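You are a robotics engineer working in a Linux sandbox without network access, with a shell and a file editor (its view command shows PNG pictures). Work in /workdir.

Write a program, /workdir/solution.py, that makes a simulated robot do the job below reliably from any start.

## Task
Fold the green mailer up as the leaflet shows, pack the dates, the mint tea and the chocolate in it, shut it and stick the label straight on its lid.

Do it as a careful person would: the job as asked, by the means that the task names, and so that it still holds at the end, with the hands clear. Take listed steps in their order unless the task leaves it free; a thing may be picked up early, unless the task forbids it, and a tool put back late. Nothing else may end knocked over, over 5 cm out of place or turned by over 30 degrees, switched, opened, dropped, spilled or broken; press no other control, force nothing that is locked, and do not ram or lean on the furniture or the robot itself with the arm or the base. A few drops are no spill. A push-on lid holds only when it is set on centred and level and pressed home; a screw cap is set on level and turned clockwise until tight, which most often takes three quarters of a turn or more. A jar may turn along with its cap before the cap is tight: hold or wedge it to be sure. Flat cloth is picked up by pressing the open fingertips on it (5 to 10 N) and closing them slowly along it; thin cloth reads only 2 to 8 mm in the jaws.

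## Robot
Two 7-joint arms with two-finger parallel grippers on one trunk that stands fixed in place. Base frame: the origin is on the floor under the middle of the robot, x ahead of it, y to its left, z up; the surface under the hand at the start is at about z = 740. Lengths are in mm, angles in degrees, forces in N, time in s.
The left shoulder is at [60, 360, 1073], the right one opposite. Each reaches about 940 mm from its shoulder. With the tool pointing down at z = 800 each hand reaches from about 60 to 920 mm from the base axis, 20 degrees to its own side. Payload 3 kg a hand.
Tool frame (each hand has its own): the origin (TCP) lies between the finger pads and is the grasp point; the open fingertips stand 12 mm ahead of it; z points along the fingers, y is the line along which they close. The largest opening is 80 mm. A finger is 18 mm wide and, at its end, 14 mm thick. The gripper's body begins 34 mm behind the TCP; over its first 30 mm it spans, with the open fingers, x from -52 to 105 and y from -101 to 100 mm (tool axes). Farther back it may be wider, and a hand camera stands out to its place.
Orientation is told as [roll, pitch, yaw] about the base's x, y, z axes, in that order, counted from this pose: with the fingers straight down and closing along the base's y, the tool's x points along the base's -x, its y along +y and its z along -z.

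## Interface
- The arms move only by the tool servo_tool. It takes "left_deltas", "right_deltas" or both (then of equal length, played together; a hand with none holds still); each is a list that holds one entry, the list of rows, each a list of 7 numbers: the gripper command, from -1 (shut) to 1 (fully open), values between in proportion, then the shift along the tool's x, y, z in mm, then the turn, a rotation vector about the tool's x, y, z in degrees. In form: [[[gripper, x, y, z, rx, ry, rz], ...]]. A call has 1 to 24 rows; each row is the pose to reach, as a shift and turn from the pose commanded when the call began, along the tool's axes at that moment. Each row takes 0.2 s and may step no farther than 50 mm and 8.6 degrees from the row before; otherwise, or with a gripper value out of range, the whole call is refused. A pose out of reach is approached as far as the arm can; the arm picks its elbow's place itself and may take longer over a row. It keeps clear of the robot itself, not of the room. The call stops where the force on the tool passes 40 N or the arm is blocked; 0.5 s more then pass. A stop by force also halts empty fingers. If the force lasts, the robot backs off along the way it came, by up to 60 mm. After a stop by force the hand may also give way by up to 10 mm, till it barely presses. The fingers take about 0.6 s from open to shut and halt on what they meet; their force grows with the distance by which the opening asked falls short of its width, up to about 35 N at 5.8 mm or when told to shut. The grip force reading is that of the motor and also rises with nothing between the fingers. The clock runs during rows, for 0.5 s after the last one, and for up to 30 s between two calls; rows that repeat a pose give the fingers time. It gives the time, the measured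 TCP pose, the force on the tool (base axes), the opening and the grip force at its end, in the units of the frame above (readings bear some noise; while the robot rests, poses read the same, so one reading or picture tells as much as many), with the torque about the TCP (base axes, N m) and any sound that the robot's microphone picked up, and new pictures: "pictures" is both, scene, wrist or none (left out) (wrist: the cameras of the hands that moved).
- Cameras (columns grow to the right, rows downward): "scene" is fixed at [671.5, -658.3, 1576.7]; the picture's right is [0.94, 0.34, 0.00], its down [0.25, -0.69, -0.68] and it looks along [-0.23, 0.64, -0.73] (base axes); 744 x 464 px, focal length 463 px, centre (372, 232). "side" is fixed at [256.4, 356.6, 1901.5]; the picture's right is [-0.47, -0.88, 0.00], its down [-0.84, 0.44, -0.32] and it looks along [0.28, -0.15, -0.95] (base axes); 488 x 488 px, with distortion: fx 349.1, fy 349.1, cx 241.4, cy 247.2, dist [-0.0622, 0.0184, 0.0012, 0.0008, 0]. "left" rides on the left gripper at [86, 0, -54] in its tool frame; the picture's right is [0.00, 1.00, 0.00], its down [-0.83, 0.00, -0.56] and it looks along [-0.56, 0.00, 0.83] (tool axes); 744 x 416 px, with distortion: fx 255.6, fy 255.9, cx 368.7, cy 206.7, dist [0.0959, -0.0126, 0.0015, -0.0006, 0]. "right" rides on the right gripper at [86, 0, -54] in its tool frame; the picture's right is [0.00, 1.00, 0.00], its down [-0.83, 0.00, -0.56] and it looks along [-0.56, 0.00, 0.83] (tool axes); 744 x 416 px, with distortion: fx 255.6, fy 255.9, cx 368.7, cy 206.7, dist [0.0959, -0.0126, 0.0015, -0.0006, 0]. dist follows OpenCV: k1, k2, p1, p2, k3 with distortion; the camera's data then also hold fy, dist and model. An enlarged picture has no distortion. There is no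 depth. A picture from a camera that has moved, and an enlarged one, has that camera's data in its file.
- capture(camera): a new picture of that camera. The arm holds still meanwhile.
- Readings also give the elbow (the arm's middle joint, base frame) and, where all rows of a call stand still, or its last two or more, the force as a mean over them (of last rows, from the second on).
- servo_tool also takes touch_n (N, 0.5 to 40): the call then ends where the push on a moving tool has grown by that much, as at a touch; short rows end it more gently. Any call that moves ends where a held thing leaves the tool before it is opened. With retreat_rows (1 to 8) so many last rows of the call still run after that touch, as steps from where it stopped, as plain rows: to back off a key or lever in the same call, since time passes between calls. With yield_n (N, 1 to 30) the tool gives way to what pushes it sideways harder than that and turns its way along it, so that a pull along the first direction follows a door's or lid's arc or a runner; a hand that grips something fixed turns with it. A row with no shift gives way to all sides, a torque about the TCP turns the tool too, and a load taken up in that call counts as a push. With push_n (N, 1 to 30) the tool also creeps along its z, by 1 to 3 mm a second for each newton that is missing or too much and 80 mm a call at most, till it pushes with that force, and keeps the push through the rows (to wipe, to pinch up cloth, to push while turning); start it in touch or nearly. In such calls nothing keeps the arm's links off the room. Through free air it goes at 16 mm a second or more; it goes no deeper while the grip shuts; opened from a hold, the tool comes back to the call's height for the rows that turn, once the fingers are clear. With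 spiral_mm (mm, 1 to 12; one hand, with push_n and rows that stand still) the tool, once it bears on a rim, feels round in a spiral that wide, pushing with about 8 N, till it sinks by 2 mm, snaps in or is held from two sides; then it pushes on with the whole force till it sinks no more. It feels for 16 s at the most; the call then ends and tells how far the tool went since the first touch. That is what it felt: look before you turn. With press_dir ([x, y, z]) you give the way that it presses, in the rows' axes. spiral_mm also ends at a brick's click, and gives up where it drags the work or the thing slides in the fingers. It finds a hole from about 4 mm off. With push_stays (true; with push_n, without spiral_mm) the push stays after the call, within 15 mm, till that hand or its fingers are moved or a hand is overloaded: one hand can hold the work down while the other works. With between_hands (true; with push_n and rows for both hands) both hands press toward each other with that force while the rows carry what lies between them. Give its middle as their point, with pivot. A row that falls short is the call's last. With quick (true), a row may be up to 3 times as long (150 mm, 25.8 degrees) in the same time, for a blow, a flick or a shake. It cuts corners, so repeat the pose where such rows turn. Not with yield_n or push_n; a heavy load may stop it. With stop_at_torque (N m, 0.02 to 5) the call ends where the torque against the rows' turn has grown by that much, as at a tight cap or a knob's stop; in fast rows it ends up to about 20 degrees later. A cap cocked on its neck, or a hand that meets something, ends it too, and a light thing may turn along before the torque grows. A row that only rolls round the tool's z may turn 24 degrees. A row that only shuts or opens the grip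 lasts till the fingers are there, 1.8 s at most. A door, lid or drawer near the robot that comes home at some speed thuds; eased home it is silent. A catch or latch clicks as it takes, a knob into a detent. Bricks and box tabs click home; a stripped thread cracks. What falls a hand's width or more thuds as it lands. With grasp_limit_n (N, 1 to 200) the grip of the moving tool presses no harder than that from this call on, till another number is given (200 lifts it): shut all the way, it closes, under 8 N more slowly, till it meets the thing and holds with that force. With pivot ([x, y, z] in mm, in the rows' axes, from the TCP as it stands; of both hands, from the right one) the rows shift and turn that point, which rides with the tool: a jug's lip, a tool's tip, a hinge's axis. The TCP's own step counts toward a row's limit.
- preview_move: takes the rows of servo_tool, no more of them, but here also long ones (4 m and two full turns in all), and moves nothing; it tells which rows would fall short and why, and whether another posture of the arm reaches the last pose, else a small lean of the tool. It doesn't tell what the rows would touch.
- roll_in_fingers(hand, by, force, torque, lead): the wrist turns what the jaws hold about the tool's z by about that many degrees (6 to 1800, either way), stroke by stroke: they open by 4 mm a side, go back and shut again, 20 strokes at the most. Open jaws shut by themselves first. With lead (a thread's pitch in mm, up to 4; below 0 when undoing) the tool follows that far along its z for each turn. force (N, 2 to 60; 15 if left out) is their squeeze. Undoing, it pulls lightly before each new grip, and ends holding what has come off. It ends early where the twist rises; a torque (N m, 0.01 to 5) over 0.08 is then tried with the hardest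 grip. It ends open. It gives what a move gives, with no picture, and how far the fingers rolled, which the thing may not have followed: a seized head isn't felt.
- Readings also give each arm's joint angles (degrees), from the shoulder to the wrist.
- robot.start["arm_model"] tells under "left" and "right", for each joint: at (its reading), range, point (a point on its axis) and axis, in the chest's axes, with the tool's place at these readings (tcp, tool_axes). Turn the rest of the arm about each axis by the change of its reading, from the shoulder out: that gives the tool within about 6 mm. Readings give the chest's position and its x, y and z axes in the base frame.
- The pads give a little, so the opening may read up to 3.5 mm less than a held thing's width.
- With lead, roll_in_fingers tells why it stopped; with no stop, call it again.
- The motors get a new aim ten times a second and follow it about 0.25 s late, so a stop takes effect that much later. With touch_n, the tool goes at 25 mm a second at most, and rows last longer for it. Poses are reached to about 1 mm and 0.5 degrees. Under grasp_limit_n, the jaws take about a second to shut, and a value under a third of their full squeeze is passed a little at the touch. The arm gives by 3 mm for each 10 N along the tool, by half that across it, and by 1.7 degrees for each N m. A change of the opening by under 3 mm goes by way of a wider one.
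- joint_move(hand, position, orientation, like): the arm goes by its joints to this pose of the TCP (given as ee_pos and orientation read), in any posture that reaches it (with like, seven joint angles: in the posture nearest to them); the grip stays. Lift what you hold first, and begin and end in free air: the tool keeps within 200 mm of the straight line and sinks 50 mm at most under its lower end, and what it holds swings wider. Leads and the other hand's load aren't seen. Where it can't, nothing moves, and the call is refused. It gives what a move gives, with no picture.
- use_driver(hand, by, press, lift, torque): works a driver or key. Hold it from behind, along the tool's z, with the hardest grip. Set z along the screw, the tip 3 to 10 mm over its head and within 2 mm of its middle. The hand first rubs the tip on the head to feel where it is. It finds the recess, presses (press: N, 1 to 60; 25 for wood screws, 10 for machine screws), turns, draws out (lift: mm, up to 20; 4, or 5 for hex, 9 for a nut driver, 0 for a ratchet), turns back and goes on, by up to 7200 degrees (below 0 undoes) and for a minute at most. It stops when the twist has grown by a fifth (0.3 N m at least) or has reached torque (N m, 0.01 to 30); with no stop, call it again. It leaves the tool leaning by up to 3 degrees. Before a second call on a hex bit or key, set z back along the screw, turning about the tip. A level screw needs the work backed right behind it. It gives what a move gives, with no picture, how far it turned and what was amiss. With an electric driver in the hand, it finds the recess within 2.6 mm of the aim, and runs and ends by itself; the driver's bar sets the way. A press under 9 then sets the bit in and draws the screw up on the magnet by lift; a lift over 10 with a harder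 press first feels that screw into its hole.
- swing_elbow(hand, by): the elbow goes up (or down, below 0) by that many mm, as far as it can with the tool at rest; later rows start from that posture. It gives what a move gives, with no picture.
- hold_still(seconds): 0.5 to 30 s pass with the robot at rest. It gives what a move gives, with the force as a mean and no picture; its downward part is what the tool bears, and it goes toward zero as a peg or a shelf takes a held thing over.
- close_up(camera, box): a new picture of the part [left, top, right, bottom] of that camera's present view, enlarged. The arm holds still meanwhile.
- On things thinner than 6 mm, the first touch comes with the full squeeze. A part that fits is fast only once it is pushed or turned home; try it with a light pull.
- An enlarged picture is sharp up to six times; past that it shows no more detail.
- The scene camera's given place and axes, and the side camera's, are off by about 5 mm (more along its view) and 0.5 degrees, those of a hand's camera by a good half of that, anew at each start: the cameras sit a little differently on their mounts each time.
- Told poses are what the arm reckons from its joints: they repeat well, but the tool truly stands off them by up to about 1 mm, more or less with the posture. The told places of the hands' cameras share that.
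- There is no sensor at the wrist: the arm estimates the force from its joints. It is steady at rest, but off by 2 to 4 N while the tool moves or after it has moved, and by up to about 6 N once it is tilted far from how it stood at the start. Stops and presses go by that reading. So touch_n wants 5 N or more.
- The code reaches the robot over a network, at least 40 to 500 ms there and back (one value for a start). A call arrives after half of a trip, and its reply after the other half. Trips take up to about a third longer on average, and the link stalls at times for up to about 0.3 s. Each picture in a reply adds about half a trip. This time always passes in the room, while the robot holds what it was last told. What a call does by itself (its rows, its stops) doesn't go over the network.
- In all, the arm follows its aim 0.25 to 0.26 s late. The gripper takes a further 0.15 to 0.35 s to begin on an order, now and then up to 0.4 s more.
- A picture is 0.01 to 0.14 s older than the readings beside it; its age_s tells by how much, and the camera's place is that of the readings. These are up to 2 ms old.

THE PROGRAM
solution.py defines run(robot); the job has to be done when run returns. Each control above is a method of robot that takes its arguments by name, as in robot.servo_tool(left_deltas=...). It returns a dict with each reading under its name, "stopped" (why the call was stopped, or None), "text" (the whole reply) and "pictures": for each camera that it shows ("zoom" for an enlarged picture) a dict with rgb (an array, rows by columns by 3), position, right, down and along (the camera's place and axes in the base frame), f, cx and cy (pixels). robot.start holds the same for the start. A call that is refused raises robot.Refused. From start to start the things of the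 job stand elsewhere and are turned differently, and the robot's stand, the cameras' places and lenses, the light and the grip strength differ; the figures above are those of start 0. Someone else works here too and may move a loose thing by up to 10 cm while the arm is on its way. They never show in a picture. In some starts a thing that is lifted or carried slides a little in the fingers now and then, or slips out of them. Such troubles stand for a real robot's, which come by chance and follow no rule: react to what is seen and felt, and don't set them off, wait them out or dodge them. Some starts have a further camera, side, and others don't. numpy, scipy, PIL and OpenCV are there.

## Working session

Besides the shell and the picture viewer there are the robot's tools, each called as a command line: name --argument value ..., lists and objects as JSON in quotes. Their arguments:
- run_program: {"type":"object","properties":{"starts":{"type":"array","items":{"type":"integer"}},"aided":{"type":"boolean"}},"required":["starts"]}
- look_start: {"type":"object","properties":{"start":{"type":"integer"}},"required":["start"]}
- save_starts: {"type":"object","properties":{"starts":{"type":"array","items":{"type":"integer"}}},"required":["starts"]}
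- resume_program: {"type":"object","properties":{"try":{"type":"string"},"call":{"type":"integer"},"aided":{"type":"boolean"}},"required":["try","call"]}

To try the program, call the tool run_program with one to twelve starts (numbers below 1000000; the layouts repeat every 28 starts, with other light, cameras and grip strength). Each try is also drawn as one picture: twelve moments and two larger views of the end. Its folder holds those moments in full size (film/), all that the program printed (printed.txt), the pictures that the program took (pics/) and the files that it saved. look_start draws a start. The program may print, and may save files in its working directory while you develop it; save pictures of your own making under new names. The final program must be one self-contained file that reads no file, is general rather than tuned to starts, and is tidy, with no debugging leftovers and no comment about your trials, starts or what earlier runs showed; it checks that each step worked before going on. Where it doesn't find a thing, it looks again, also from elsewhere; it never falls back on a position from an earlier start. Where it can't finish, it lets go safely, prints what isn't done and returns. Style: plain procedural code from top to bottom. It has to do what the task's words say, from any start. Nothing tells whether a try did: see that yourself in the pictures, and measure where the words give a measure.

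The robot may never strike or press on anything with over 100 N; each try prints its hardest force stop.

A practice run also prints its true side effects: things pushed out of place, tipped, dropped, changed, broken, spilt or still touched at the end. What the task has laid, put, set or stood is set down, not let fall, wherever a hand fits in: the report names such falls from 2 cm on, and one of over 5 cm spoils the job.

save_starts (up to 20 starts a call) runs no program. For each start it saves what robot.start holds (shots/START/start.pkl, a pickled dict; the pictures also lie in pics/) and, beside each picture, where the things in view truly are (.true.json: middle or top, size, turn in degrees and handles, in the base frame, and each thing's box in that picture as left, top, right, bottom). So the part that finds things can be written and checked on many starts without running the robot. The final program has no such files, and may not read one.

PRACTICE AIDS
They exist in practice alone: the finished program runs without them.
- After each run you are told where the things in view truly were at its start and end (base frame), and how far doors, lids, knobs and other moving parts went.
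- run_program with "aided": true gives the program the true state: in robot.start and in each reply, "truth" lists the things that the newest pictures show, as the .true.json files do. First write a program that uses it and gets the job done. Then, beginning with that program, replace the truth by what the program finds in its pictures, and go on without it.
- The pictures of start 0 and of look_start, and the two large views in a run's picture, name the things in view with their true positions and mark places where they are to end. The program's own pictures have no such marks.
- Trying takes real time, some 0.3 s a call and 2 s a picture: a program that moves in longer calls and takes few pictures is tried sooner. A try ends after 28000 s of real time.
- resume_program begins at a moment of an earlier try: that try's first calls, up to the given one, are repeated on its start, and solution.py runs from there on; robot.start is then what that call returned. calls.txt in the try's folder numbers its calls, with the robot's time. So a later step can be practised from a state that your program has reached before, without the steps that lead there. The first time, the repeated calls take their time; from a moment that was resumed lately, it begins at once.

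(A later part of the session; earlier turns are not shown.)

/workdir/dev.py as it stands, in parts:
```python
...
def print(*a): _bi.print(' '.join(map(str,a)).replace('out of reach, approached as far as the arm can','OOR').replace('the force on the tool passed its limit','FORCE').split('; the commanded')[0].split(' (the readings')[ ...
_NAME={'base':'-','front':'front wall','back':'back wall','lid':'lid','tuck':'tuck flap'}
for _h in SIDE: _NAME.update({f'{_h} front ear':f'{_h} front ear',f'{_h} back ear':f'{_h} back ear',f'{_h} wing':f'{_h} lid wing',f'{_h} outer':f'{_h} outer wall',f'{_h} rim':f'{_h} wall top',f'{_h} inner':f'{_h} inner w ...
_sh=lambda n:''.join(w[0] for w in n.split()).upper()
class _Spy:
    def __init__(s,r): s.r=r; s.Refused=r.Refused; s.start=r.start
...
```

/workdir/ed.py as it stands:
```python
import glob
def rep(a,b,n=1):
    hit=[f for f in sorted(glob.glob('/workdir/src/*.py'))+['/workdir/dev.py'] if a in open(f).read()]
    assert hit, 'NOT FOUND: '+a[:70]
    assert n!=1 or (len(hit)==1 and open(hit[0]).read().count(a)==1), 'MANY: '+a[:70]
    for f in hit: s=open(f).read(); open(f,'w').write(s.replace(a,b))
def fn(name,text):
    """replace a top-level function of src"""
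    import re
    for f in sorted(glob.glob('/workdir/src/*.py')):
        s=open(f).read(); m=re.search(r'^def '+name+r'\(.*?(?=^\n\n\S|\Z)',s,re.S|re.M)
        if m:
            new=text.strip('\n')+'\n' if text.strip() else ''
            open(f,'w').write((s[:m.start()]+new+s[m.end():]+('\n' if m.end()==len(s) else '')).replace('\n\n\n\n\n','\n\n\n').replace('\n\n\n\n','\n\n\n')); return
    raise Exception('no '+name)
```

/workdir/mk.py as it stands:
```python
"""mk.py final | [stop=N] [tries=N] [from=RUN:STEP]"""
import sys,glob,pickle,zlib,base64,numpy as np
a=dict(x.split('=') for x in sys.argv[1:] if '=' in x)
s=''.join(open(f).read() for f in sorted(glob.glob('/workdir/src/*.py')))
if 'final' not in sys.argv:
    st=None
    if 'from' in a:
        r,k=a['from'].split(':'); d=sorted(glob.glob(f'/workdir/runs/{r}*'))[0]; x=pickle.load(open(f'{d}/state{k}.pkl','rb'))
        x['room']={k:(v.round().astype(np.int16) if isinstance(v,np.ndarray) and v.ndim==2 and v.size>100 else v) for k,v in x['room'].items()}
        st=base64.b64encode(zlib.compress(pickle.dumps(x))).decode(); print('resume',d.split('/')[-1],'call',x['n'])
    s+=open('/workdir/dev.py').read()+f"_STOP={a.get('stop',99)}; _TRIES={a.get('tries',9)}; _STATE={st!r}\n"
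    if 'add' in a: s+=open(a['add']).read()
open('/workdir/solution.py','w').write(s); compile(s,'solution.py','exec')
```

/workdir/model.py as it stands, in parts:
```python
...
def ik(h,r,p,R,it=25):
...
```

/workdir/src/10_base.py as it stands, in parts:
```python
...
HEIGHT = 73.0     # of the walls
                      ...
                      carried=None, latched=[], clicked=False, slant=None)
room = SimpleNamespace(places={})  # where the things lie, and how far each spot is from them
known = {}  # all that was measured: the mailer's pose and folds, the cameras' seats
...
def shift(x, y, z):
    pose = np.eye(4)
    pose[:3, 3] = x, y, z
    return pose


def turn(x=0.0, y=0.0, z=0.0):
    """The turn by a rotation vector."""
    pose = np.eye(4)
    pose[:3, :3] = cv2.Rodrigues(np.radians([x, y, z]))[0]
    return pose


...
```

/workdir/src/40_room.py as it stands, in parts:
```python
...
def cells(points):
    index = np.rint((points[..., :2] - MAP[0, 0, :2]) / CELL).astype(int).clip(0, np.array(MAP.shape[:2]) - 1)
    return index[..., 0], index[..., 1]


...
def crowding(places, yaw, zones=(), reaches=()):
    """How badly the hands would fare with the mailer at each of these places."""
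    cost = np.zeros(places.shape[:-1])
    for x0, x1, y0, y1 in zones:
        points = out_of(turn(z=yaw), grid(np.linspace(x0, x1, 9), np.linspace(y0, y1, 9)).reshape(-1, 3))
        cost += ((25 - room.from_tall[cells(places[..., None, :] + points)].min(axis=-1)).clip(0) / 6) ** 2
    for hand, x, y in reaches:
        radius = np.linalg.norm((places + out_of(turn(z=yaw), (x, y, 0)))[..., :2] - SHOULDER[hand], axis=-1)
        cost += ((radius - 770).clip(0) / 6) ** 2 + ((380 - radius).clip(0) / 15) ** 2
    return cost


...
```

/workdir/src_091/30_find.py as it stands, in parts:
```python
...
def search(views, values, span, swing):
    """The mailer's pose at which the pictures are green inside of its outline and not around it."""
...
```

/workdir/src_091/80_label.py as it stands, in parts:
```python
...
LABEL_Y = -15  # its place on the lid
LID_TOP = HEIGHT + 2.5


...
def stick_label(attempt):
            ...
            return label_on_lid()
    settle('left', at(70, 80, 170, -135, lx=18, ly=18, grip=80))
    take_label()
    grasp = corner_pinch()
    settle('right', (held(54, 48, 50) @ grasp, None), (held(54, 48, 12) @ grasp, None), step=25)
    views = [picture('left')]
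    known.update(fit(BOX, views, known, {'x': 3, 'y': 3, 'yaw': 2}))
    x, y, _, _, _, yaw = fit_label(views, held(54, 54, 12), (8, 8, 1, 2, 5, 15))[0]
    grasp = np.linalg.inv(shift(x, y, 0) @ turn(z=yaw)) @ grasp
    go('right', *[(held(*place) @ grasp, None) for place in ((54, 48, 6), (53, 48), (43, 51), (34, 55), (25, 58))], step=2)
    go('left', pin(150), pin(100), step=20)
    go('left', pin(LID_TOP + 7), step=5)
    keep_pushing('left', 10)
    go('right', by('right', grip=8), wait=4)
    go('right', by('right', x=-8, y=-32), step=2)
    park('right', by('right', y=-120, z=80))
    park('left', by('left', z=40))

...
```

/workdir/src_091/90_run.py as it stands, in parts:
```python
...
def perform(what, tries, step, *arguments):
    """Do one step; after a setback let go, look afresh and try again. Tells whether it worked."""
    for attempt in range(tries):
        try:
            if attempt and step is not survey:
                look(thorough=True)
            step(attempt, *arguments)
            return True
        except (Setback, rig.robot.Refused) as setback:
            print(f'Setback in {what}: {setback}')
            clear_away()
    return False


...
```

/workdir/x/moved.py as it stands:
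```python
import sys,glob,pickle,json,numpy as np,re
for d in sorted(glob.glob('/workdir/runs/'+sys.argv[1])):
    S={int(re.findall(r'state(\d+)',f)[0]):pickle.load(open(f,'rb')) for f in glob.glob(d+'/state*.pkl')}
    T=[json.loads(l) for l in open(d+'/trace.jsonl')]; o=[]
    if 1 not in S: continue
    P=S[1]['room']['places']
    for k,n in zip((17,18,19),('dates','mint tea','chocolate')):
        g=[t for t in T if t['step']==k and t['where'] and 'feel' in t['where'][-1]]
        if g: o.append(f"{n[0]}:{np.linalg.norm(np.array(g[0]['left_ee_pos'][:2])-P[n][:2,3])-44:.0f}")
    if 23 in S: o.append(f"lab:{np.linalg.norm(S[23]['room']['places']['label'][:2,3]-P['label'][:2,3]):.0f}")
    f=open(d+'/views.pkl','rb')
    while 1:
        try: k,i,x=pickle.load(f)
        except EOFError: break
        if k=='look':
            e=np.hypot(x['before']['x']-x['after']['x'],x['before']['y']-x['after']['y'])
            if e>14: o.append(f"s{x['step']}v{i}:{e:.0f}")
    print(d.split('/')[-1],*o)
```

```bash
cd /workdir && python3 - <<'E'
import glob,re,numpy as np,sys
sys.path.insert(0,'.')
R=[]
for f in sorted(glob.glob('runs/09[01]*/log.txt')):
    L=[l for l in open(f) if l.startswith('  label v')]
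    if len(L)>=4:
        g=lambda l:(eval(re.search(r'\[.*?\]',l)[0]),float((re.findall(r'float64\((.*?)\)',l) or ['nan'])[0]))
        (a,ea),(b,eb)=g(L[-2]),g(L[-1]); R.append([a[5],a[3],ea,b[5],eb,b[5]-eb])
R=np.array(R); print(len(R),'held yaw, held roll, err, final meas, err, final true'); print(np.nanmean(R,0).round(2),np.nanstd(R,0).round(2)); print(np.corrcoef(R[~np.isnan(R).any(1)].T)[5].round(2))
import model
for r in (380,360,345,330):
    q,ep,er=model.ik('left',[10,0,0,140,0,45,0],np.array([60+r*.92,360-r*.39,835.]),np.diag([-1.,1,-1]),80); print(r,q.round(),round(ep,1))
E
```

```text
22 held yaw, held roll, err, final meas, err, final true
[ 0.43 -1.96 -0.55 -1.2   0.01 -1.21] [0.97 0.36 1.21 0.84 0.28 0.98]
[-0.55  0.32 -0.58  0.96 -0.61  1.  ]
380 [ 16.   3.   7. 160.  -1.  17.  24.] 0.0
360 [ 15.   1.   7. 163.  -0.  16.  23.] 0.0
345 [ 15.  -1.   8. 166.   1.  15.  23.] 0.0
330 [ 16.  -3.   8. 169.   2.  15.  22.] 0.0
```

```bash
cd /workdir && cat > /tmp/e.py <<'E'
exec(open('/workdir/ed.py').read())
rep("    grasp = np.linalg.inv(shift(x, y, 0) @ turn(z=yaw)) @ grasp\n","    grasp = np.linalg.inv(shift(x, y, 0) @ turn(z=yaw + LABEL_SWIVEL)) @ grasp\n")
rep("LID_TOP = HEIGHT + 2.5\n","LABEL_SWIVEL = -1.2  # held by one corner, it turns this much while it is laid\nLID_TOP = HEIGHT + 2.5\n")
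rep("((25 - room.from_tall[cells(places","((room.margin - room.from_tall[cells(places")
rep("room = SimpleNamespace(places={})","room = SimpleNamespace(places={}, margin=25)")
rep('''    for attempt in range(tries):
''','''    for attempt in range(tries):
        room.margin = 25 if attempt < 2 else 40  # after two setbacks the hands are given more room
''')
E
python3 /tmp/e.py; python3 x/moved.py '09[01]*' | awk '{o="";for(i=2;i<=NF;i++){split($i,a,":"); if(a[2]>22||a[2]<-22)o=o" "$i}; if(o!="")print $1 o}'
python3 mk.py && python3 -c "
import random
random.seed(92)
print([28*random.randrange(2000,35000)+l for l in (2,6,23,12,13,14,15,17,19,20,26,7)])"
```

```text
090_start429739 s2v19:27
091_start898214 s2v19:27
[828606, 543990, 229343, 921212, 347577, 199206, 677027, 170061, 135847, 103844, 358706, 348495]
```

run_program --starts '[828606,543990,229343,921212,347577,199206,677027,170061,135847,103844,358706,348495]' --aided true

```text
start 828606: the program ran to its end; ended at 1144 s after 548 calls; force stops 2, the hardest at 40 N; side effects: none; picture: runs/092_start828606/film.png
truly, at the start (base frame, mm): green mailer middle [564.0, 95.0, 741.0], turned -60.0 degrees; dates middle [707.0, 395.0, 757.0], turned -106.0 degrees; green mailer inside top [568.0, 97.0, 743.0], turned -60.0 degrees; mint tea middle [626.0, 419.0, 757.0], turned -106.0 degrees; chocolate middle [544.0, 443.0, 757.0], turned -106.0 degrees; label middle [609.0, -311.0, 815.0], turned -73.0 degrees; green mailer right inner wall middle [674.0, -94.0, 741.0], turned to 0.0 degrees (shut 90.0, open 0.0); green mailer right wall top middle [654.0, -61.0, 741.0], turned to 0.0 degrees (shut 90.0, open 0.0); green mailer right outer wall middle [634.0, -26.0,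 741.0], turned to -0.0 degrees (shut 90.0, open 0.0); green mailer right front ear middle [551.0, -54.0, 741.0], turned to -0.0 degrees (shut 90.0, open 0.0); label feeder middle [655.0, -297.0, 777.0], turned -73.0 degrees; green mailer right back ear middle [701.0, 32.0, 741.0], turned to 0.0 degrees (shut 90.0, open 0.0); green mailer left inner wall middle [455.0, 285.0, 741.0], turned to 0.0 degrees (shut 90.0, open 0.0); green mailer left wall top middle [474.0, 251.0, 741.0], turned to 0.0 degrees (shut 90.0, open 0.0); green mailer front wall middle [488.0, 51.0, 741.0], turned to -0.0 degrees (shut 90.0, open 0.0); green mailer left outer wall middle [494.0, 216.0, 741.0], turned to -0.0 degrees (shut 90.0, open 0.0)
truly, at the end (base frame, mm): green mailer middle [529.0, 77.0, 741.0], turned -103.0 degrees; dates middle [533.0, 79.0, 751.0], turned -103.0 degrees; green mailer inside top [533.0, 76.0, 743.0], turned -103.0 degrees; mint tea middle [533.0, 77.0, 767.0], turned -103.0 degrees; chocolate middle [533.0, 75.0, 783.0], turned -103.0 degrees; label middle [524.0, 60.0, 814.0], turned -102.0 degrees; green mailer left wall top middle [552.0, 175.0, 815.0], turned to 85.7 degrees (shut 90.0, open 0.0); green mailer right wall top middle [506.0, -21.0, 814.0], turned to 93.8 degrees (shut 90.0, open 0.0); green mailer left outer wall middle [552.0, 178.0, 778.0], turned to 89.6 degrees (shut 90.0, open 0.0); green mailer right outer wall middle [506.0, -24.0, 778.0], turned to 89.6 degrees (shut 90.0, open 0.0); green mailer left front ear middle [520.0, 182.0, 779.0], turned to 89.4 degrees (shut 90.0, open 0.0); green mailer right front ear middle [475.0, -13.0, 779.0], turned to 89.4 degrees (shut 90.0, open 0.0); green mailer left lid wing middle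 [552.0, 164.0, 785.0], turned to 94.7 degrees (shut 90.0, open 0.0); green mailer right lid wing middle [511.0, -11.0, 785.0], turned to 94.3 degrees (shut 90.0, open 0.0); green mailer left inner wall middle [551.0, 171.0, 779.0], turned to 93.7 degrees (shut 90.0, open 0.0); green mailer right inner wall middle [507.0, -17.0, 778.0], turned to 85.7 degrees (shut 90.0, open 0.0)
truly, parts that move: green mailer right inner wall turns from 90 (shut) to 0 (open) degrees: 0 at the start, 0 to 112.9 on the way, 85.7 at the end; green mailer right wall top turns from 90 (shut) to 0 (open) degrees: 0 at the start, 0 to 94.1 on the way, 93.8 at the end; green mailer right outer wall turns from 90 (shut) to 0 (open) degrees: -0 at the start, -0 to 90.4 on the way, 89.6 at the end; green mailer right front ear turns from 90 (shut) to 0 (open) degrees: -0 at the start, -15.8 to 148.4 on the way, 89.4 at the end; green mailer right back ear turns from 90 (shut) to 0 (open) degrees: 0 at the start, -27.8 to 145.1 on the way, 89.5 at the end; green mailer left inner wall turns from 90 (shut) to 0 (open) degrees: 0 at the start, -0.1 to 111.5 on the way, 93.7 at the end; green mailer left wall top turns from 90 (shut) to 0 (open) degrees: 0 at the start, -0.6 to 90.2 on the way, 85.7 at the end; green mailer front wall turns from 90 (shut) to 0 (open) degrees: -0 at the start, -0 to 143.7 on the way, 84.6 at the end

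start 543990: the program ran to its end; ended at 1002 s after 509 calls; force stops 0; side effects: none; picture: runs/092_start543990/film.png
truly, at the start (base frame, mm): green mailer middle [390.0, 9.0, 741.0], turned -77.0 degrees; dates middle [599.0, 434.0, 757.0], turned -7.0 degrees; green mailer inside top [394.0, 10.0, 743.0], turned -77.0 degrees; mint tea middle [589.0, 349.0, 757.0], turned -7.0 degrees; chocolate middle [579.0, 265.0, 757.0], turned -7.0 degrees; label middle [490.0, -306.0, 815.0], turned -82.0 degrees; green mailer right lid wing middle [586.0, -68.0, 741.0], turned to 0.0 degrees (shut 90.0, open 0.0); green mailer right back ear middle [502.0, -91.0, 741.0], turned to 0.0 degrees (shut 90.0, open 0.0); label feeder middle [538.0, -299.0, 777.0], turned -82.0 degrees; green mailer lid middle [560.0, 48.0, 741.0], turned to -0.0 degrees (shut 90.0, open 0.0); green mailer right wall top middle [430.0, -166.0, 741.0], turned to 0.0 degrees (shut 90.0, open 0.0); green mailer right outer wall middle [422.0, -127.0, 741.0], turned to -0.0 degrees (shut 90.0, open 0.0); green mailer right inner wall middle [439.0, -204.0, 741.0], turned to 0.0 degrees (shut 90.0, open 0.0); green mailer tuck flap middle [641.0, 67.0, 741.0], turned to -0.0 degrees (shut 90.0, open 0.0); green mailer back wall middle [476.0, 29.0, 741.0], turned to -0.0 degrees (shut 90.0, open 0.0); green mailer left inner wall middle [342.0, 222.0, 741.0], turned to 0.0 degrees (shut 90.0, open 0.0)
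truly, at the end (base frame, mm): green mailer middle [381.0, 0.0, 741.0], turned -78.0 degrees; green mailer inside top [385.0, 1.0, 743.0], turned -78.0 degrees; mint tea middle [384.0, 1.0, 767.0], turned -78.0 degrees; chocolate middle [385.0, 0.0, 783.0], turned -78.0 degrees; label middle [490.0, -306.0, 815.0], turned -82.0 degrees; green mailer left wall top middle [361.0, 98.0, 815.0], turned to 86.5 degrees (shut 90.0, open 0.0); green mailer right wall top middle [401.0, -98.0, 815.0], turned to 88.2 degrees (shut 90.0, open 0.0); green mailer left back ear middle [389.0, 104.0, 777.0], turned to 89.5 degrees (shut 90.0, open 0.0); green mailer left outer wall middle [361.0, 102.0, 778.0], turned to 89.6 degrees (shut 90.0, open 0.0); green mailer left lid wing middle [367.0, 89.0, 786.0], turned to 95.4 degrees (shut 90.0, open 0.0); green mailer left inner wall middle [362.0, 95.0, 779.0], turned to 92.9 degrees (shut 90.0, open 0.0); green mailer left front ear middle [329.0, 92.0, 779.0], turned to 89.4 degrees (shut 90.0, open 0.0); green mailer right back ear middle [429.0, -92.0, 777.0], turned to 89.5 degrees (shut 90.0, open 0.0); green mailer right outer wall middle [402.0, -101.0, 778.0], turned to 89.6 degrees (shut 90.0, open 0.0); green mailer right lid wing middle [403.0, -88.0, 785.0], turned to 92.8 degrees (shut 90.0, open 0.0); green mailer right inner wall middle [401.0, -94.0, 779.0], turned to 91.3 degrees (shut 90.0, open 0.0)
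truly, parts that move: green mailer right lid wing turns from 90 (shut) to 0 (open) degrees: 0 at the start, 0 to 158.9 on the way, 92.8 at the end; green mailer right back ear turns from 90 (shut) to 0 (open) degrees: 0 at the start, -27.8 to 151.4 on the way, 89.5 at the end; green mailer lid turns from 90 (shut) to 0 (open) degrees: -0 at the start, -93.1 to 92.7 on the way, 92.7 at the end; green mailer right wall top turns from 90 (shut) to 0 (open) degrees: 0 at the start, 0 to 90.7 on the way, 88.2 at the end; green mailer right outer wall turns from 90 (shut) to 0 (open) degrees: -0 at the start, -0 to 90.4 on the way, 89.6 at the end; green mailer right inner wall turns from 90 (shut) to 0 (open) degrees: 0 at the start, 0 to 113.8 on the way, 91.3 at the end; green mailer tuck flap turns from 90 (shut) to 0 (open) degrees: -0 at the start, -0.1 to 99.6 on the way, 86.7 at the end; green mailer back wall turns from 90 (shut) to 0 (open) degrees: -0 at the start, -0 to 148.1 on the way, 90 at the end

start 229343: the program ran to its end; ended at 1076 s after 511 calls; force stops 0; side effects: none; picture: runs/092_start229343/film.png
truly, at the start (base frame, mm): green mailer middle [551.0, -90.0, 741.0], turned -124.0 degrees; dates middle [479.0, 438.0, 757.0], turned 29.0 degrees; green mailer inside top [554.0, -92.0, 743.0], turned -124.0 degrees; mint tea middle [520.0, 364.0, 757.0], turned 29.0 degrees; chocolate middle [561.0, 289.0, 757.0], turned 29.0 degrees; label middle [520.0, -434.0, 815.0], turned -96.0 degrees; beige work board middle [520.0, 364.0, 744.0], turned 29.0 degrees; green mailer back wall middle [624.0, -139.0, 741.0], turned to -0.0 degrees (shut 90.0, open 0.0); green mailer right back ear middle [553.0, -240.0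, 741.0], turned to 0.0 degrees (shut 90.0, open 0.0); green mailer lid middle [695.0, -188.0, 741.0], turned to -0.0 degrees (shut 90.0, open 0.0); green mailer left back ear middle [692.0, -37.0, 741.0], turned to 0.0 degrees (shut 90.0, open 0.0); green mailer front wall middle [478.0, -40.0, 741.0], turned to -0.0 degrees (shut 90.0, open 0.0); green mailer right outer wall middle [472.0, -205.0, 741.0], turned to -0.0 degrees (shut 90.0, open 0.0); green mailer left outer wall middle [630.0, 26.0, 741.0], turned to -0.0 degrees (shut 90.0, open 0.0); green mailer right lid wing middle [627.0, -286.0, 741.0], turned to 0.0 degrees (shut 90.0, open 0.0); green mailer left lid wing middle [761.0, -89.0, 741.0], turned to 0.0 degrees (shut 90.0, open 0.0)
truly, at the end (base frame, mm): green mailer middle [468.0, -54.0, 741.0], turned -91.0 degrees; dates middle [473.0, -48.0, 751.0], turned -91.0 degrees; green mailer inside top [472.0, -54.0, 743.0], turned -91.0 degrees; mint tea middle [474.0, -52.0, 767.0], turned -90.0 degrees; chocolate middle [475.0, -52.0, 783.0], turned -90.0 degrees; label middle [467.0, -70.0, 814.0], turned -90.0 degrees; green mailer right wall top middle [467.0, -154.0, 814.0], turned to 94.5 degrees (shut 90.0, open 0.0); green mailer left wall top middle [470.0, 46.0, 815.0], turned to 86.2 degrees (shut 90.0, open 0.0); green mailer right outer wall middle [467.0, -158.0, 778.0], turned to 89.7 degrees (shut 90.0, open 0.0); green mailer right front ear middle [435.0, -154.0, 778.0], turned to 89.4 degrees (shut 90.0, open 0.0); green mailer left outer wall middle [470.0, 49.0, 778.0], turned to 89.6 degrees (shut 90.0, open 0.0); green mailer right lid wing middle [470.0, -144.0, 785.0], turned to 94.1 degrees (shut 90.0, open 0.0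); green mailer right inner wall middle [467.0, -151.0, 778.0], turned to 84.9 degrees (shut 90.0, open 0.0); green mailer left front ear middle [438.0, 46.0, 778.0], turned to 89.4 degrees (shut 90.0, open 0.0); green mailer left lid wing middle [472.0, 36.0, 785.0], turned to 94.2 degrees (shut 90.0, open 0.0); green mailer left inner wall middle [470.0, 42.0, 779.0], turned to 93.2 degrees (shut 90.0, open 0.0)
truly, parts that move: green mailer back wall turns from 90 (shut) to 0 (open) degrees: -0 at the start, -0 to 148 on the way, 91.1 at the end; green mailer right back ear turns from 90 (shut) to 0 (open) degrees: 0 at the start, -27.8 to 148.9 on the way, 89.5 at the end; green mailer lid turns from 90 (shut) to 0 (open) degrees: -0 at the start, -95.6 to 93.2 on the way, 91.6 at the end; green mailer left back ear turns from 90 (shut) to 0 (open) degrees: 0 at the start, -27.8 to 144.7 on the way, 89.5 at the end; green mailer front wall turns from 90 (shut) to 0 (open) degrees: -0 at the start, -0 to 144.3 on the way, 84.9 at the end; green mailer right outer wall turns from 90 (shut) to 0 (open) degrees: -0 at the start, -0 to 90.4 on the way, 89.7 at the end; green mailer left outer wall turns from 90 (shut) to 0 (open) degrees: -0 at the start, -0 to 90.3 on the way, 89.6 at the end; green mailer right lid wing turns from 90 (shut) to 0 (open) degrees: 0 at the start, 0 to 160.6 on the way, 94.1 at the end

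start 921212: the program ran to its end; ended at 1020 s after 501 calls; force stops 0; side effects: none; picture: runs/092_start921212/film.png
truly, at the start (base frame, mm): green mailer middle [566.0, -14.0, 741.0], turned -96.0 degrees; dates middle [754.0, 376.0, 757.0], turned -1.0 degrees; green mailer inside top [570.0, -15.0, 743.0], turned -96.0 degrees; mint tea middle [753.0, 291.0, 757.0], turned -1.0 degrees; chocolate middle [752.0, 206.0, 757.0], turned -1.0 degrees; label middle [609.0, -348.0, 815.0], turned -120.0 degrees; green mailer left inner wall middle [589.0, 203.0, 741.0], turned to 0.0 degrees (shut 90.0, open 0.0); green mailer left wall top middle [585.0, 165.0, 741.0], turned to 0.0 degrees (shut 90.0, open 0.0); green mailer right wall top middle [548.0, -193.0, 741.0], turned to 0.0 degrees (shut 90.0, open 0.0); green mailer right inner wall middle [543.0, -232.0, 741.0], turned to 0.0 degrees (shut 90.0, open 0.0); green mailer right outer wall middle [552.0, -153.0, 741.0], turned to -0.0 degrees (shut 90.0, open 0.0); green mailer right front ear middle [467.0, -127.0, 741.0], turned to -0.0 degrees (shut 90.0, open 0.0); green mailer left outer wall middle [581.0, 125.0, 741.0], turned to -0.0 degrees (shut 90.0, open 0.0); green mailer left front ear middle [493.0, 117.0, 741.0], turned to -0.0 degrees (shut 90.0, open 0.0); green mailer right back ear middle [639.0, -145.0, 741.0], turned to 0.0 degrees (shut 90.0, open 0.0); green mailer left back ear middle [665.0, 99.0, 741.0], turned to 0.0 degrees (shut 90.0, open 0.0)
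truly, at the end (base frame, mm): green mailer middle [528.0, -35.0, 741.0], turned -86.0 degrees; dates middle [533.0, -33.0, 751.0], turned -86.0 degrees; green mailer inside top [532.0, -34.0, 743.0], turned -86.0 degrees; mint tea middle [532.0, -34.0, 767.0], turned -86.0 degrees; chocolate middle [532.0, -34.0, 783.0], turned -86.0 degrees; label middle [526.0, -52.0, 814.0], turned -85.0 degrees; green mailer left wall top middle [521.0, 65.0, 815.0], turned to 84.9 degrees (shut 90.0, open 0.0); green mailer right wall top middle [535.0, -134.0, 814.0], turned to 94.5 degrees (shut 90.0, open 0.0); green mailer right outer wall middle [535.0, -138.0, 778.0], turned to 89.7 degrees (shut 90.0, open 0.0); green mailer left outer wall middle [521.0, 69.0, 778.0], turned to 89.6 degrees (shut 90.0, open 0.0); green mailer right front ear middle [503.0, -137.0, 778.0], turned to 89.4 degrees (shut 90.0, open 0.0); green mailer left front ear middle [489.0, 63.0, 778.0], turned to 89.4 degrees (shut 90.0, open 0.0); green mailer left lid wing middle [524.0, 56.0, 785.0], turned to 92.3 degrees (shut 90.0, open 0.0); green mailer right lid wing middle [537.0, -124.0, 785.0], turned to 93.6 degrees (shut 90.0, open 0.0); green mailer left inner wall middle [521.0, 62.0, 780.0], turned to 94.5 degrees (shut 90.0, open 0.0); green mailer right inner wall middle [535.0, -131.0, 778.0], turned to 84.9 degrees (shut 90.0, open 0.0)
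truly, parts that move: green mailer left inner wall turns from 90 (shut) to 0 (open) degrees: 0 at the start, -0.1 to 110.5 on the way, 94.5 at the end; green mailer left wall top turns from 90 (shut) to 0 (open) degrees: 0 at the start, -0.6 to 90.1 on the way, 84.9 at the end; green mailer right wall top turns from 90 (shut) to 0 (open) degrees: 0 at the start, -0.1 to 94.9 on the way, 94.5 at the end; green mailer right inner wall turns from 90 (shut) to 0 (open) degrees: 0 at the start, -0.1 to 112.4 on the way, 84.9 at the end; green mailer right outer wall turns from 90 (shut) to 0 (open) degrees: -0 at the start, -0 to 90.4 on the way, 89.7 at the end; green mailer right front ear turns from 90 (shut) to 0 (open) degrees: -0 at the start, -13.7 to 148.6 on the way, 89.4 at the end; green mailer left outer wall turns from 90 (shut) to 0 (open) degrees: -0 at the start, -0 to 90.3 on the way, 89.6 at the end; green mailer left front ear turns from 90 (shut) to 0 (open) degrees: -0 at the start, -13.7 to 150.5 on the way, 89.4 at the end

start 347577: the program ran to its end; ended at 1102 s after 501 calls; force stops 0; side effects: none; picture: runs/092_start347577/film.png
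truly, at the start (base frame, mm): green mailer middle [556.0, 11.0, 741.0], turned -118.0 degrees; dates middle [583.0, 441.0, 757.0], turned -32.0 degrees; green mailer inside top [559.0, 9.0, 743.0], turned -118.0 degrees; mint tea middle [537.0, 369.0, 757.0], turned -32.0 degrees; chocolate middle [492.0, 297.0, 757.0], turned -32.0 degrees; label middle [538.0, -418.0, 815.0], turned -110.0 degrees; green mailer right back ear middle [575.0, -138.0, 741.0], turned to 0.0 degrees (shut 90.0, open 0.0); green mailer right lid wing middle [654.0, -174.0, 741.0], turned to 0.0 degrees (shut 90.0, open 0.0); green mailer right outer wall middle [491.0, -113.0, 741.0], turned to -0.0 degrees (shut 90.0, open 0.0); green mailer back wall middle [634.0, -30.0, 741.0], turned to -0.0 degrees (shut 90.0, open 0.0); green mailer lid middle [710.0, -70.0, 741.0], turned to -0.0 degrees (shut 90.0, open 0.0); green mailer right wall top middle [472.0, -148.0, 741.0], turned to 0.0 degrees (shut 90.0, open 0.0); green mailer right inner wall middle [454.0, -183.0, 741.0], turned to 0.0 degrees (shut 90.0, open 0.0); green mailer tuck flap middle [784.0, -108.0, 741.0], turned to -0.0 degrees (shut 90.0, open 0.0); beige work board middle [537.0, 369.0, 744.0], turned -32.0 degrees; green mailer right front ear middle [422.0, -58.0, 741.0], turned to -0.0 degrees (shut 90.0, open 0.0)
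truly, at the end (base frame, mm): green mailer middle [460.0, -53.0, 741.0], turned -86.0 degrees; dates middle [466.0, -48.0, 751.0], turned -86.0 degrees; mint tea middle [465.0, -52.0, 767.0], turned -86.0 degrees; chocolate middle [465.0, -52.0, 783.0], turned -86.0 degrees; label middle [459.0, -66.0, 814.0], turned -86.0 degrees; green mailer right wall top middle [468.0, -152.0, 814.0], turned to 93.9 degrees (shut 90.0, open 0.0); green mailer left wall top middle [453.0, 47.0, 815.0], turned to 85.3 degrees (shut 90.0, open 0.0); green mailer right outer wall middle [468.0, -156.0, 778.0], turned to 89.6 degrees (shut 90.0, open 0.0); green mailer left outer wall middle [452.0, 51.0, 778.0], turned to 89.6 degrees (shut 90.0, open 0.0); green mailer right front ear middle [436.0, -155.0, 778.0], turned to 89.4 degrees (shut 90.0, open 0.0); green mailer right lid wing middle [469.0, -142.0, 786.0], turned to 95.6 degrees (shut 90.0, open 0.0); green mailer left front ear middle [421.0, 45.0, 778.0], turned to 89.4 degrees (shut 90.0, open 0.0); green mailer left lid wing middle [456.0, 38.0, 785.0], turned to 94.0 degrees (shut 90.0, open 0.0); green mailer right inner wall middle [467.0, -149.0, 778.0], turned to 85.6 degrees (shut 90.0, open 0.0); green mailer left inner wall middle [453.0, 44.0, 779.0], turned to 94.1 degrees (shut 90.0, open 0.0); green mailer right back ear middle [496.0, -150.0, 776.0], turned to 89.5 degrees (shut 90.0, open 0.0)
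truly, parts that move: green mailer right back ear turns from 90 (shut) to 0 (open) degrees: 0 at the start, -27.7 to 144.7 on the way, 89.5 at the end; green mailer right lid wing turns from 90 (shut) to 0 (open) degrees: 0 at the start, -0.1 to 163.3 on the way, 95.6 at the end; green mailer right outer wall turns from 90 (shut) to 0 (open) degrees: -0 at the start, -0 to 90.4 on the way, 89.6 at the end; green mailer back wall turns from 90 (shut) to 0 (open) degrees: -0 at the start, -0 to 147.7 on the way, 91.1 at the end; green mailer lid turns from 90 (shut) to 0 (open) degrees: -0 at the start, -94.1 to 93.2 on the way, 91.6 at the end; green mailer right wall top turns from 90 (shut) to 0 (open) degrees: 0 at the start, 0 to 94.8 on the way, 93.9 at the end; green mailer right inner wall turns from 90 (shut) to 0 (open) degrees: 0 at the start, 0 to 109.8 on the way, 85.6 at the end; green mailer tuck flap turns from 90 (shut) to 0 (open) degrees: -0 at the start, -0 to 99.2 on the way, 87.9 at the end

start 199206: the program ran to its end; ended at 1054 s after 501 calls; force stops 0; side effects: none; picture: runs/092_start199206/film.png
truly, at the start (base frame, mm): green mailer middle [539.0, -32.0, 741.0], turned -76.0 degrees; dates middle [529.0, 438.0, 757.0], turned 36.0 degrees; green mailer inside top [543.0, -31.0, 743.0], turned -76.0 degrees; mint tea middle [579.0, 369.0, 757.0], turned 36.0 degrees; chocolate middle [629.0, 300.0, 757.0], turned 36.0 degrees; label middle [573.0, -436.0, 815.0], turned -73.0 degrees; green mailer right outer wall middle [574.0, -168.0, 741.0], turned to -0.0 degrees (shut 90.0, open 0.0); green mailer right wall top middle [584.0, -206.0, 741.0], turned to 0.0 degrees (shut 90.0, open 0.0); green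 mailer right front ear middle [486.0, -172.0, 741.0], turned to -0.0 degrees (shut 90.0, open 0.0); green mailer right inner wall middle [593.0, -244.0, 741.0], turned to 0.0 degrees (shut 90.0, open 0.0); green mailer left inner wall middle [485.0, 180.0, 741.0], turned to 0.0 degrees (shut 90.0, open 0.0); green mailer right back ear middle [653.0, -129.0, 741.0], turned to 0.0 degrees (shut 90.0, open 0.0); beige work board middle [579.0, 369.0, 744.0], turned 36.0 degrees; green mailer left wall top middle [494.0, 142.0, 741.0], turned to 0.0 degrees (shut 90.0, open 0.0); green mailer front wall middle [454.0, -54.0, 741.0], turned to -0.0 degrees (shut 90.0, open 0.0); green mailer back wall middle [624.0, -10.0, 741.0], turned to -0.0 degrees (shut 90.0, open 0.0)
truly, at the end (base frame, mm): green mailer middle [529.0, -54.0, 741.0], turned -90.0 degrees; dates middle [533.0, -50.0, 751.0], turned -90.0 degrees; green mailer inside top [533.0, -54.0, 743.0], turned -90.0 degrees; mint tea middle [532.0, -55.0, 767.0], turned -90.0 degrees; chocolate middle [532.0, -55.0, 783.0], turned -90.0 degrees; label middle [527.0, -72.0, 814.0], turned -90.0 degrees; green mailer left wall top middle [530.0, 46.0, 815.0], turned to 85.7 degrees (shut 90.0, open 0.0); green mailer right wall top middle [528.0, -154.0, 814.0], turned to 94.7 degrees (shut 90.0, open 0.0); green mailer left outer wall middle [530.0, 49.0, 778.0], turned to 89.6 degrees (shut 90.0, open 0.0); green mailer right outer wall middle [528.0, -158.0, 778.0], turned to 89.7 degrees (shut 90.0, open 0.0); green mailer left front ear middle [498.0, 46.0, 778.0], turned to 89.4 degrees (shut 90.0, open 0.0); green mailer right front ear middle [496.0, -154.0, 778.0], turned to 89.4 degrees (shut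 90.0, open 0.0); green mailer left lid wing middle [532.0, 35.0, 786.0], turned to 95.0 degrees (shut 90.0, open 0.0); green mailer left inner wall middle [530.0, 42.0, 779.0], turned to 93.7 degrees (shut 90.0, open 0.0); green mailer right lid wing middle [530.0, -144.0, 785.0], turned to 94.4 degrees (shut 90.0, open 0.0); green mailer right inner wall middle [528.0, -151.0, 778.0], turned to 84.8 degrees (shut 90.0, open 0.0)
truly, parts that move: green mailer right outer wall turns from 90 (shut) to 0 (open) degrees: -0 at the start, -0 to 90.3 on the way, 89.7 at the end; green mailer right wall top turns from 90 (shut) to 0 (open) degrees: 0 at the start, 0 to 95.2 on the way, 94.7 at the end; green mailer right front ear turns from 90 (shut) to 0 (open) degrees: -0 at the start, -14.8 to 147.1 on the way, 89.4 at the end; green mailer right inner wall turns from 90 (shut) to 0 (open) degrees: 0 at the start, 0 to 113.3 on the way, 84.8 at the end; green mailer left inner wall turns from 90 (shut) to 0 (open) degrees: 0 at the start, -0.1 to 115 on the way, 93.7 at the end; green mailer right back ear turns from 90 (shut) to 0 (open) degrees: 0 at the start, -27.8 to 149.7 on the way, 89.5 at the end; green mailer left wall top turns from 90 (shut) to 0 (open) degrees: 0 at the start, -0.6 to 96.9 on the way, 85.7 at the end; green mailer front wall turns from 90 (shut) to 0 (open) degrees: -0 at the start, -0 to 143.5 on the way, 84.9 at the end

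start 677027: the program ran to its end; ended at 1084 s after 499 calls; force stops 0; side effects: none; picture: runs/092_start677027/film.png
truly, at the start (base frame, mm): green mailer middle [561.0, 6.0, 741.0], turned -66.0 degrees; dates middle [596.0, 366.0, 757.0], turned -89.0 degrees; green mailer inside top [564.0, 8.0, 743.0], turned -66.0 degrees; mint tea middle [511.0, 365.0, 757.0], turned -89.0 degrees; chocolate middle [426.0, 364.0, 757.0], turned -89.0 degrees; label middle [480.0, -450.0, 815.0], turned -71.0 degrees; green mailer right inner wall middle [650.0, -193.0, 741.0], turned to 0.0 degrees (shut 90.0, open 0.0); green mailer right wall top middle [634.0, -158.0, 741.0], turned to 0.0 degrees (shut 90.0, open 0.0); green mailer right outer wall middle [618.0, -121.0, 741.0], turned to -0.0 degrees (shut 90.0, open 0.0); green mailer right back ear middle [690.0, -70.0, 741.0], turned to 0.0 degrees (shut 90.0, open 0.0); beige work board middle [511.0, 365.0, 744.0], turned -89.0 degrees; green mailer left inner wall middle [472.0, 206.0, 741.0], turned to 0.0 degrees (shut 90.0, open 0.0); green mailer right front ear middle [532.0, -141.0, 741.0], turned to -0.0 degrees (shut 90.0, open 0.0); green mailer left wall top middle [487.0, 171.0, 741.0], turned to 0.0 degrees (shut 90.0, open 0.0); green mailer right lid wing middle [768.0, -31.0, 741.0], turned to 0.0 degrees (shut 90.0, open 0.0); green mailer left outer wall middle [504.0, 134.0, 741.0], turned to -0.0 degrees (shut 90.0, open 0.0)
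truly, at the end (base frame, mm): green mailer middle [468.0, 14.0, 741.0], turned -91.0 degrees; dates middle [474.0, 16.0, 751.0], turned -90.0 degrees; green mailer inside top [472.0, 14.0, 743.0], turned -91.0 degrees; mint tea middle [473.0, 14.0, 767.0], turned -90.0 degrees; chocolate middle [472.0, 13.0, 783.0], turned -91.0 degrees; label middle [468.0, -1.0, 814.0], turned -90.0 degrees; green mailer right wall top middle [467.0, -86.0, 814.0], turned to 94.4 degrees (shut 90.0, open 0.0); green mailer left wall top middle [469.0, 114.0, 815.0], turned to 86.3 degrees (shut 90.0, open 0.0); green mailer right outer wall middle [467.0, -90.0, 778.0], turned to 89.7 degrees (shut 90.0, open 0.0); green mailer left outer wall middle [469.0, 118.0, 778.0], turned to 89.6 degrees (shut 90.0, open 0.0); green mailer right front ear middle [435.0, -86.0, 778.0], turned to 89.4 degrees (shut 90.0, open 0.0); green mailer left front ear middle [437.0, 115.0, 778.0], turned to 89.4 degrees (shut 90.0, open 0.0); green mailer right lid wing middle [469.0, -75.0, 786.0], turned to 95.6 degrees (shut 90.0, open 0.0); green mailer left lid wing middle [472.0, 104.0, 785.0], turned to 94.6 degrees (shut 90.0, open 0.0); green mailer left inner wall middle [469.0, 110.0, 779.0], turned to 93.2 degrees (shut 90.0, open 0.0); green mailer right inner wall middle [467.0, -82.0, 778.0], turned to 85.0 degrees (shut 90.0, open 0.0)
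truly, parts that move: green mailer right inner wall turns from 90 (shut) to 0 (open) degrees: 0 at the start, 0 to 109.5 on the way, 85 at the end; green mailer right wall top turns from 90 (shut) to 0 (open) degrees: 0 at the start, 0 to 95.1 on the way, 94.4 at the end; green mailer right outer wall turns from 90 (shut) to 0 (open) degrees: -0 at the start, -0 to 90.3 on the way, 89.7 at the end; green mailer right back ear turns from 90 (shut) to 0 (open) degrees: 0 at the start, -27.3 to 144.9 on the way, 89.6 at the end; green mailer left inner wall turns from 90 (shut) to 0 (open) degrees: 0 at the start, -0.1 to 109.9 on the way, 93.2 at the end; green mailer right front ear turns from 90 (shut) to 0 (open) degrees: -0 at the start, -16 to 149.3 on the way, 89.4 at the end; green mailer left wall top turns from 90 (shut) to 0 (open) degrees: 0 at the start, -0.6 to 92 on the way, 86.3 at the end; green mailer right lid wing turns from 90 (shut) to 0 (open) degrees: 0 at the start, -0.4 to 163.4 on the way, 95.6 at the end

start 170061: the program ran to its end; ended at 1100 s after 546 calls; force stops 1, the hardest at 40 N; side effects: none; picture: runs/092_start170061/film.png
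truly, at the start (base frame, mm): green mailer middle [548.0, 129.0, 741.0], turned -78.0 degrees; dates middle [692.0, 506.0, 757.0], turned -91.0 degrees; green mailer inside top [552.0, 130.0, 743.0], turned -78.0 degrees; mint tea middle [607.0, 508.0, 757.0], turned -91.0 degrees; chocolate middle [522.0, 510.0, 757.0], turned -91.0 degrees; label middle [533.0, -280.0, 815.0], turned -104.0 degrees; green mailer right front ear middle [490.0, -9.0, 741.0], turned to -0.0 degrees (shut 90.0, open 0.0); green mailer front wall middle [462.0, 110.0, 741.0], turned to -0.0 degrees (shut 90.0, open 0.0); green mailer right outer wall middle [578.0, -8.0, 741.0], turned to -0.0 degrees (shut 90.0, open 0.0); green mailer left inner wall middle [502.0, 343.0, 741.0], turned to 0.0 degrees (shut 90.0, open 0.0); green mailer right wall top middle [587.0, -47.0, 741.0], turned to 0.0 degrees (shut 90.0, open 0.0); green mailer left wall top middle [510.0, 305.0, 741.0], turned to 0.0 degrees (shut 90.0, open 0.0); green mailer left front ear middle [437.0, 231.0, 741.0], turned to -0.0 degrees (shut 90.0, open 0.0); green mailer right inner wall middle [595.0, -85.0, 741.0], turned to 0.0 degrees (shut 90.0, open 0.0); green mailer left outer wall middle [518.0, 266.0, 741.0], turned to -0.0 degrees (shut 90.0, open 0.0); green mailer right back ear middle [659.0, 28.0, 741.0], turned to 0.0 degrees (shut 90.0, open 0.0)
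truly, at the end (base frame, mm): green mailer middle [492.0, 38.0, 741.0], turned -92.0 degrees; dates middle [496.0, 41.0, 751.0], turned -92.0 degrees; mint tea middle [497.0, 38.0, 767.0], turned -91.0 degrees; chocolate middle [497.0, 39.0, 783.0], turned -91.0 degrees; label middle [488.0, 25.0, 814.0], turned -90.0 degrees; green mailer right wall top middle [489.0, -62.0, 814.0], turned to 92.7 degrees (shut 90.0, open 0.0); green mailer left wall top middle [495.0, 139.0, 815.0], turned to 84.6 degrees (shut 90.0, open 0.0); green mailer right outer wall middle [489.0, -65.0, 778.0], turned to 89.6 degrees (shut 90.0, open 0.0); green mailer left outer wall middle [495.0, 142.0, 778.0], turned to 89.7 degrees (shut 90.0, open 0.0); green mailer right front ear middle [457.0, -61.0, 778.0], turned to 89.4 degrees (shut 90.0, open 0.0); green mailer right lid wing middle [491.0, -52.0, 785.0], turned to 93.9 degrees (shut 90.0, open 0.0); green mailer left front ear middle [464.0, 140.0, 778.0], turned to 89.4 degrees (shut 90.0, open 0.0); green mailer left lid wing middle [497.0, 128.0, 785.0], turned to 94.8 degrees (shut 90.0, open 0.0); green mailer right inner wall middle [489.0, -58.0, 779.0], turned to 86.8 degrees (shut 90.0, open 0.0); green mailer left inner wall middle [495.0, 135.0, 780.0], turned to 94.8 degrees (shut 90.0, open 0.0); green mailer left back ear middle [523.0, 138.0, 776.0], turned to 89.5 degrees (shut 90.0, open 0.0)
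truly, parts that move: green mailer right front ear turns from 90 (shut) to 0 (open) degrees: -0 at the start, -16.5 to 147.6 on the way, 89.4 at the end; green mailer front wall turns from 90 (shut) to 0 (open) degrees: -0 at the start, -0 to 144 on the way, 85.9 at the end; green mailer right outer wall turns from 90 (shut) to 0 (open) degrees: -0 at the start, -0 to 90.4 on the way, 89.6 at the end; green mailer left inner wall turns from 90 (shut) to 0 (open) degrees: 0 at the start, -0.1 to 110.4 on the way, 94.8 at the end; green mailer right wall top turns from 90 (shut) to 0 (open) degrees: 0 at the start, 0 to 95 on the way, 92.7 at the end; green mailer left wall top turns from 90 (shut) to 0 (open) degrees: 0 at the start, -0.6 to 89.5 on the way, 84.6 at the end; green mailer left front ear turns from 90 (shut) to 0 (open) degrees: -0 at the start, -16.5 to 147.9 on the way, 89.4 at the end; green mailer right inner wall turns from 90 (shut) to 0 (open) degrees: 0 at the start, 0 to 112.7 on the way, 86.8 at the end

start 135847: the program ran to its end; ended at 1208 s after 556 calls; force stops 0; side effects: none; picture: runs/092_start135847/film.png
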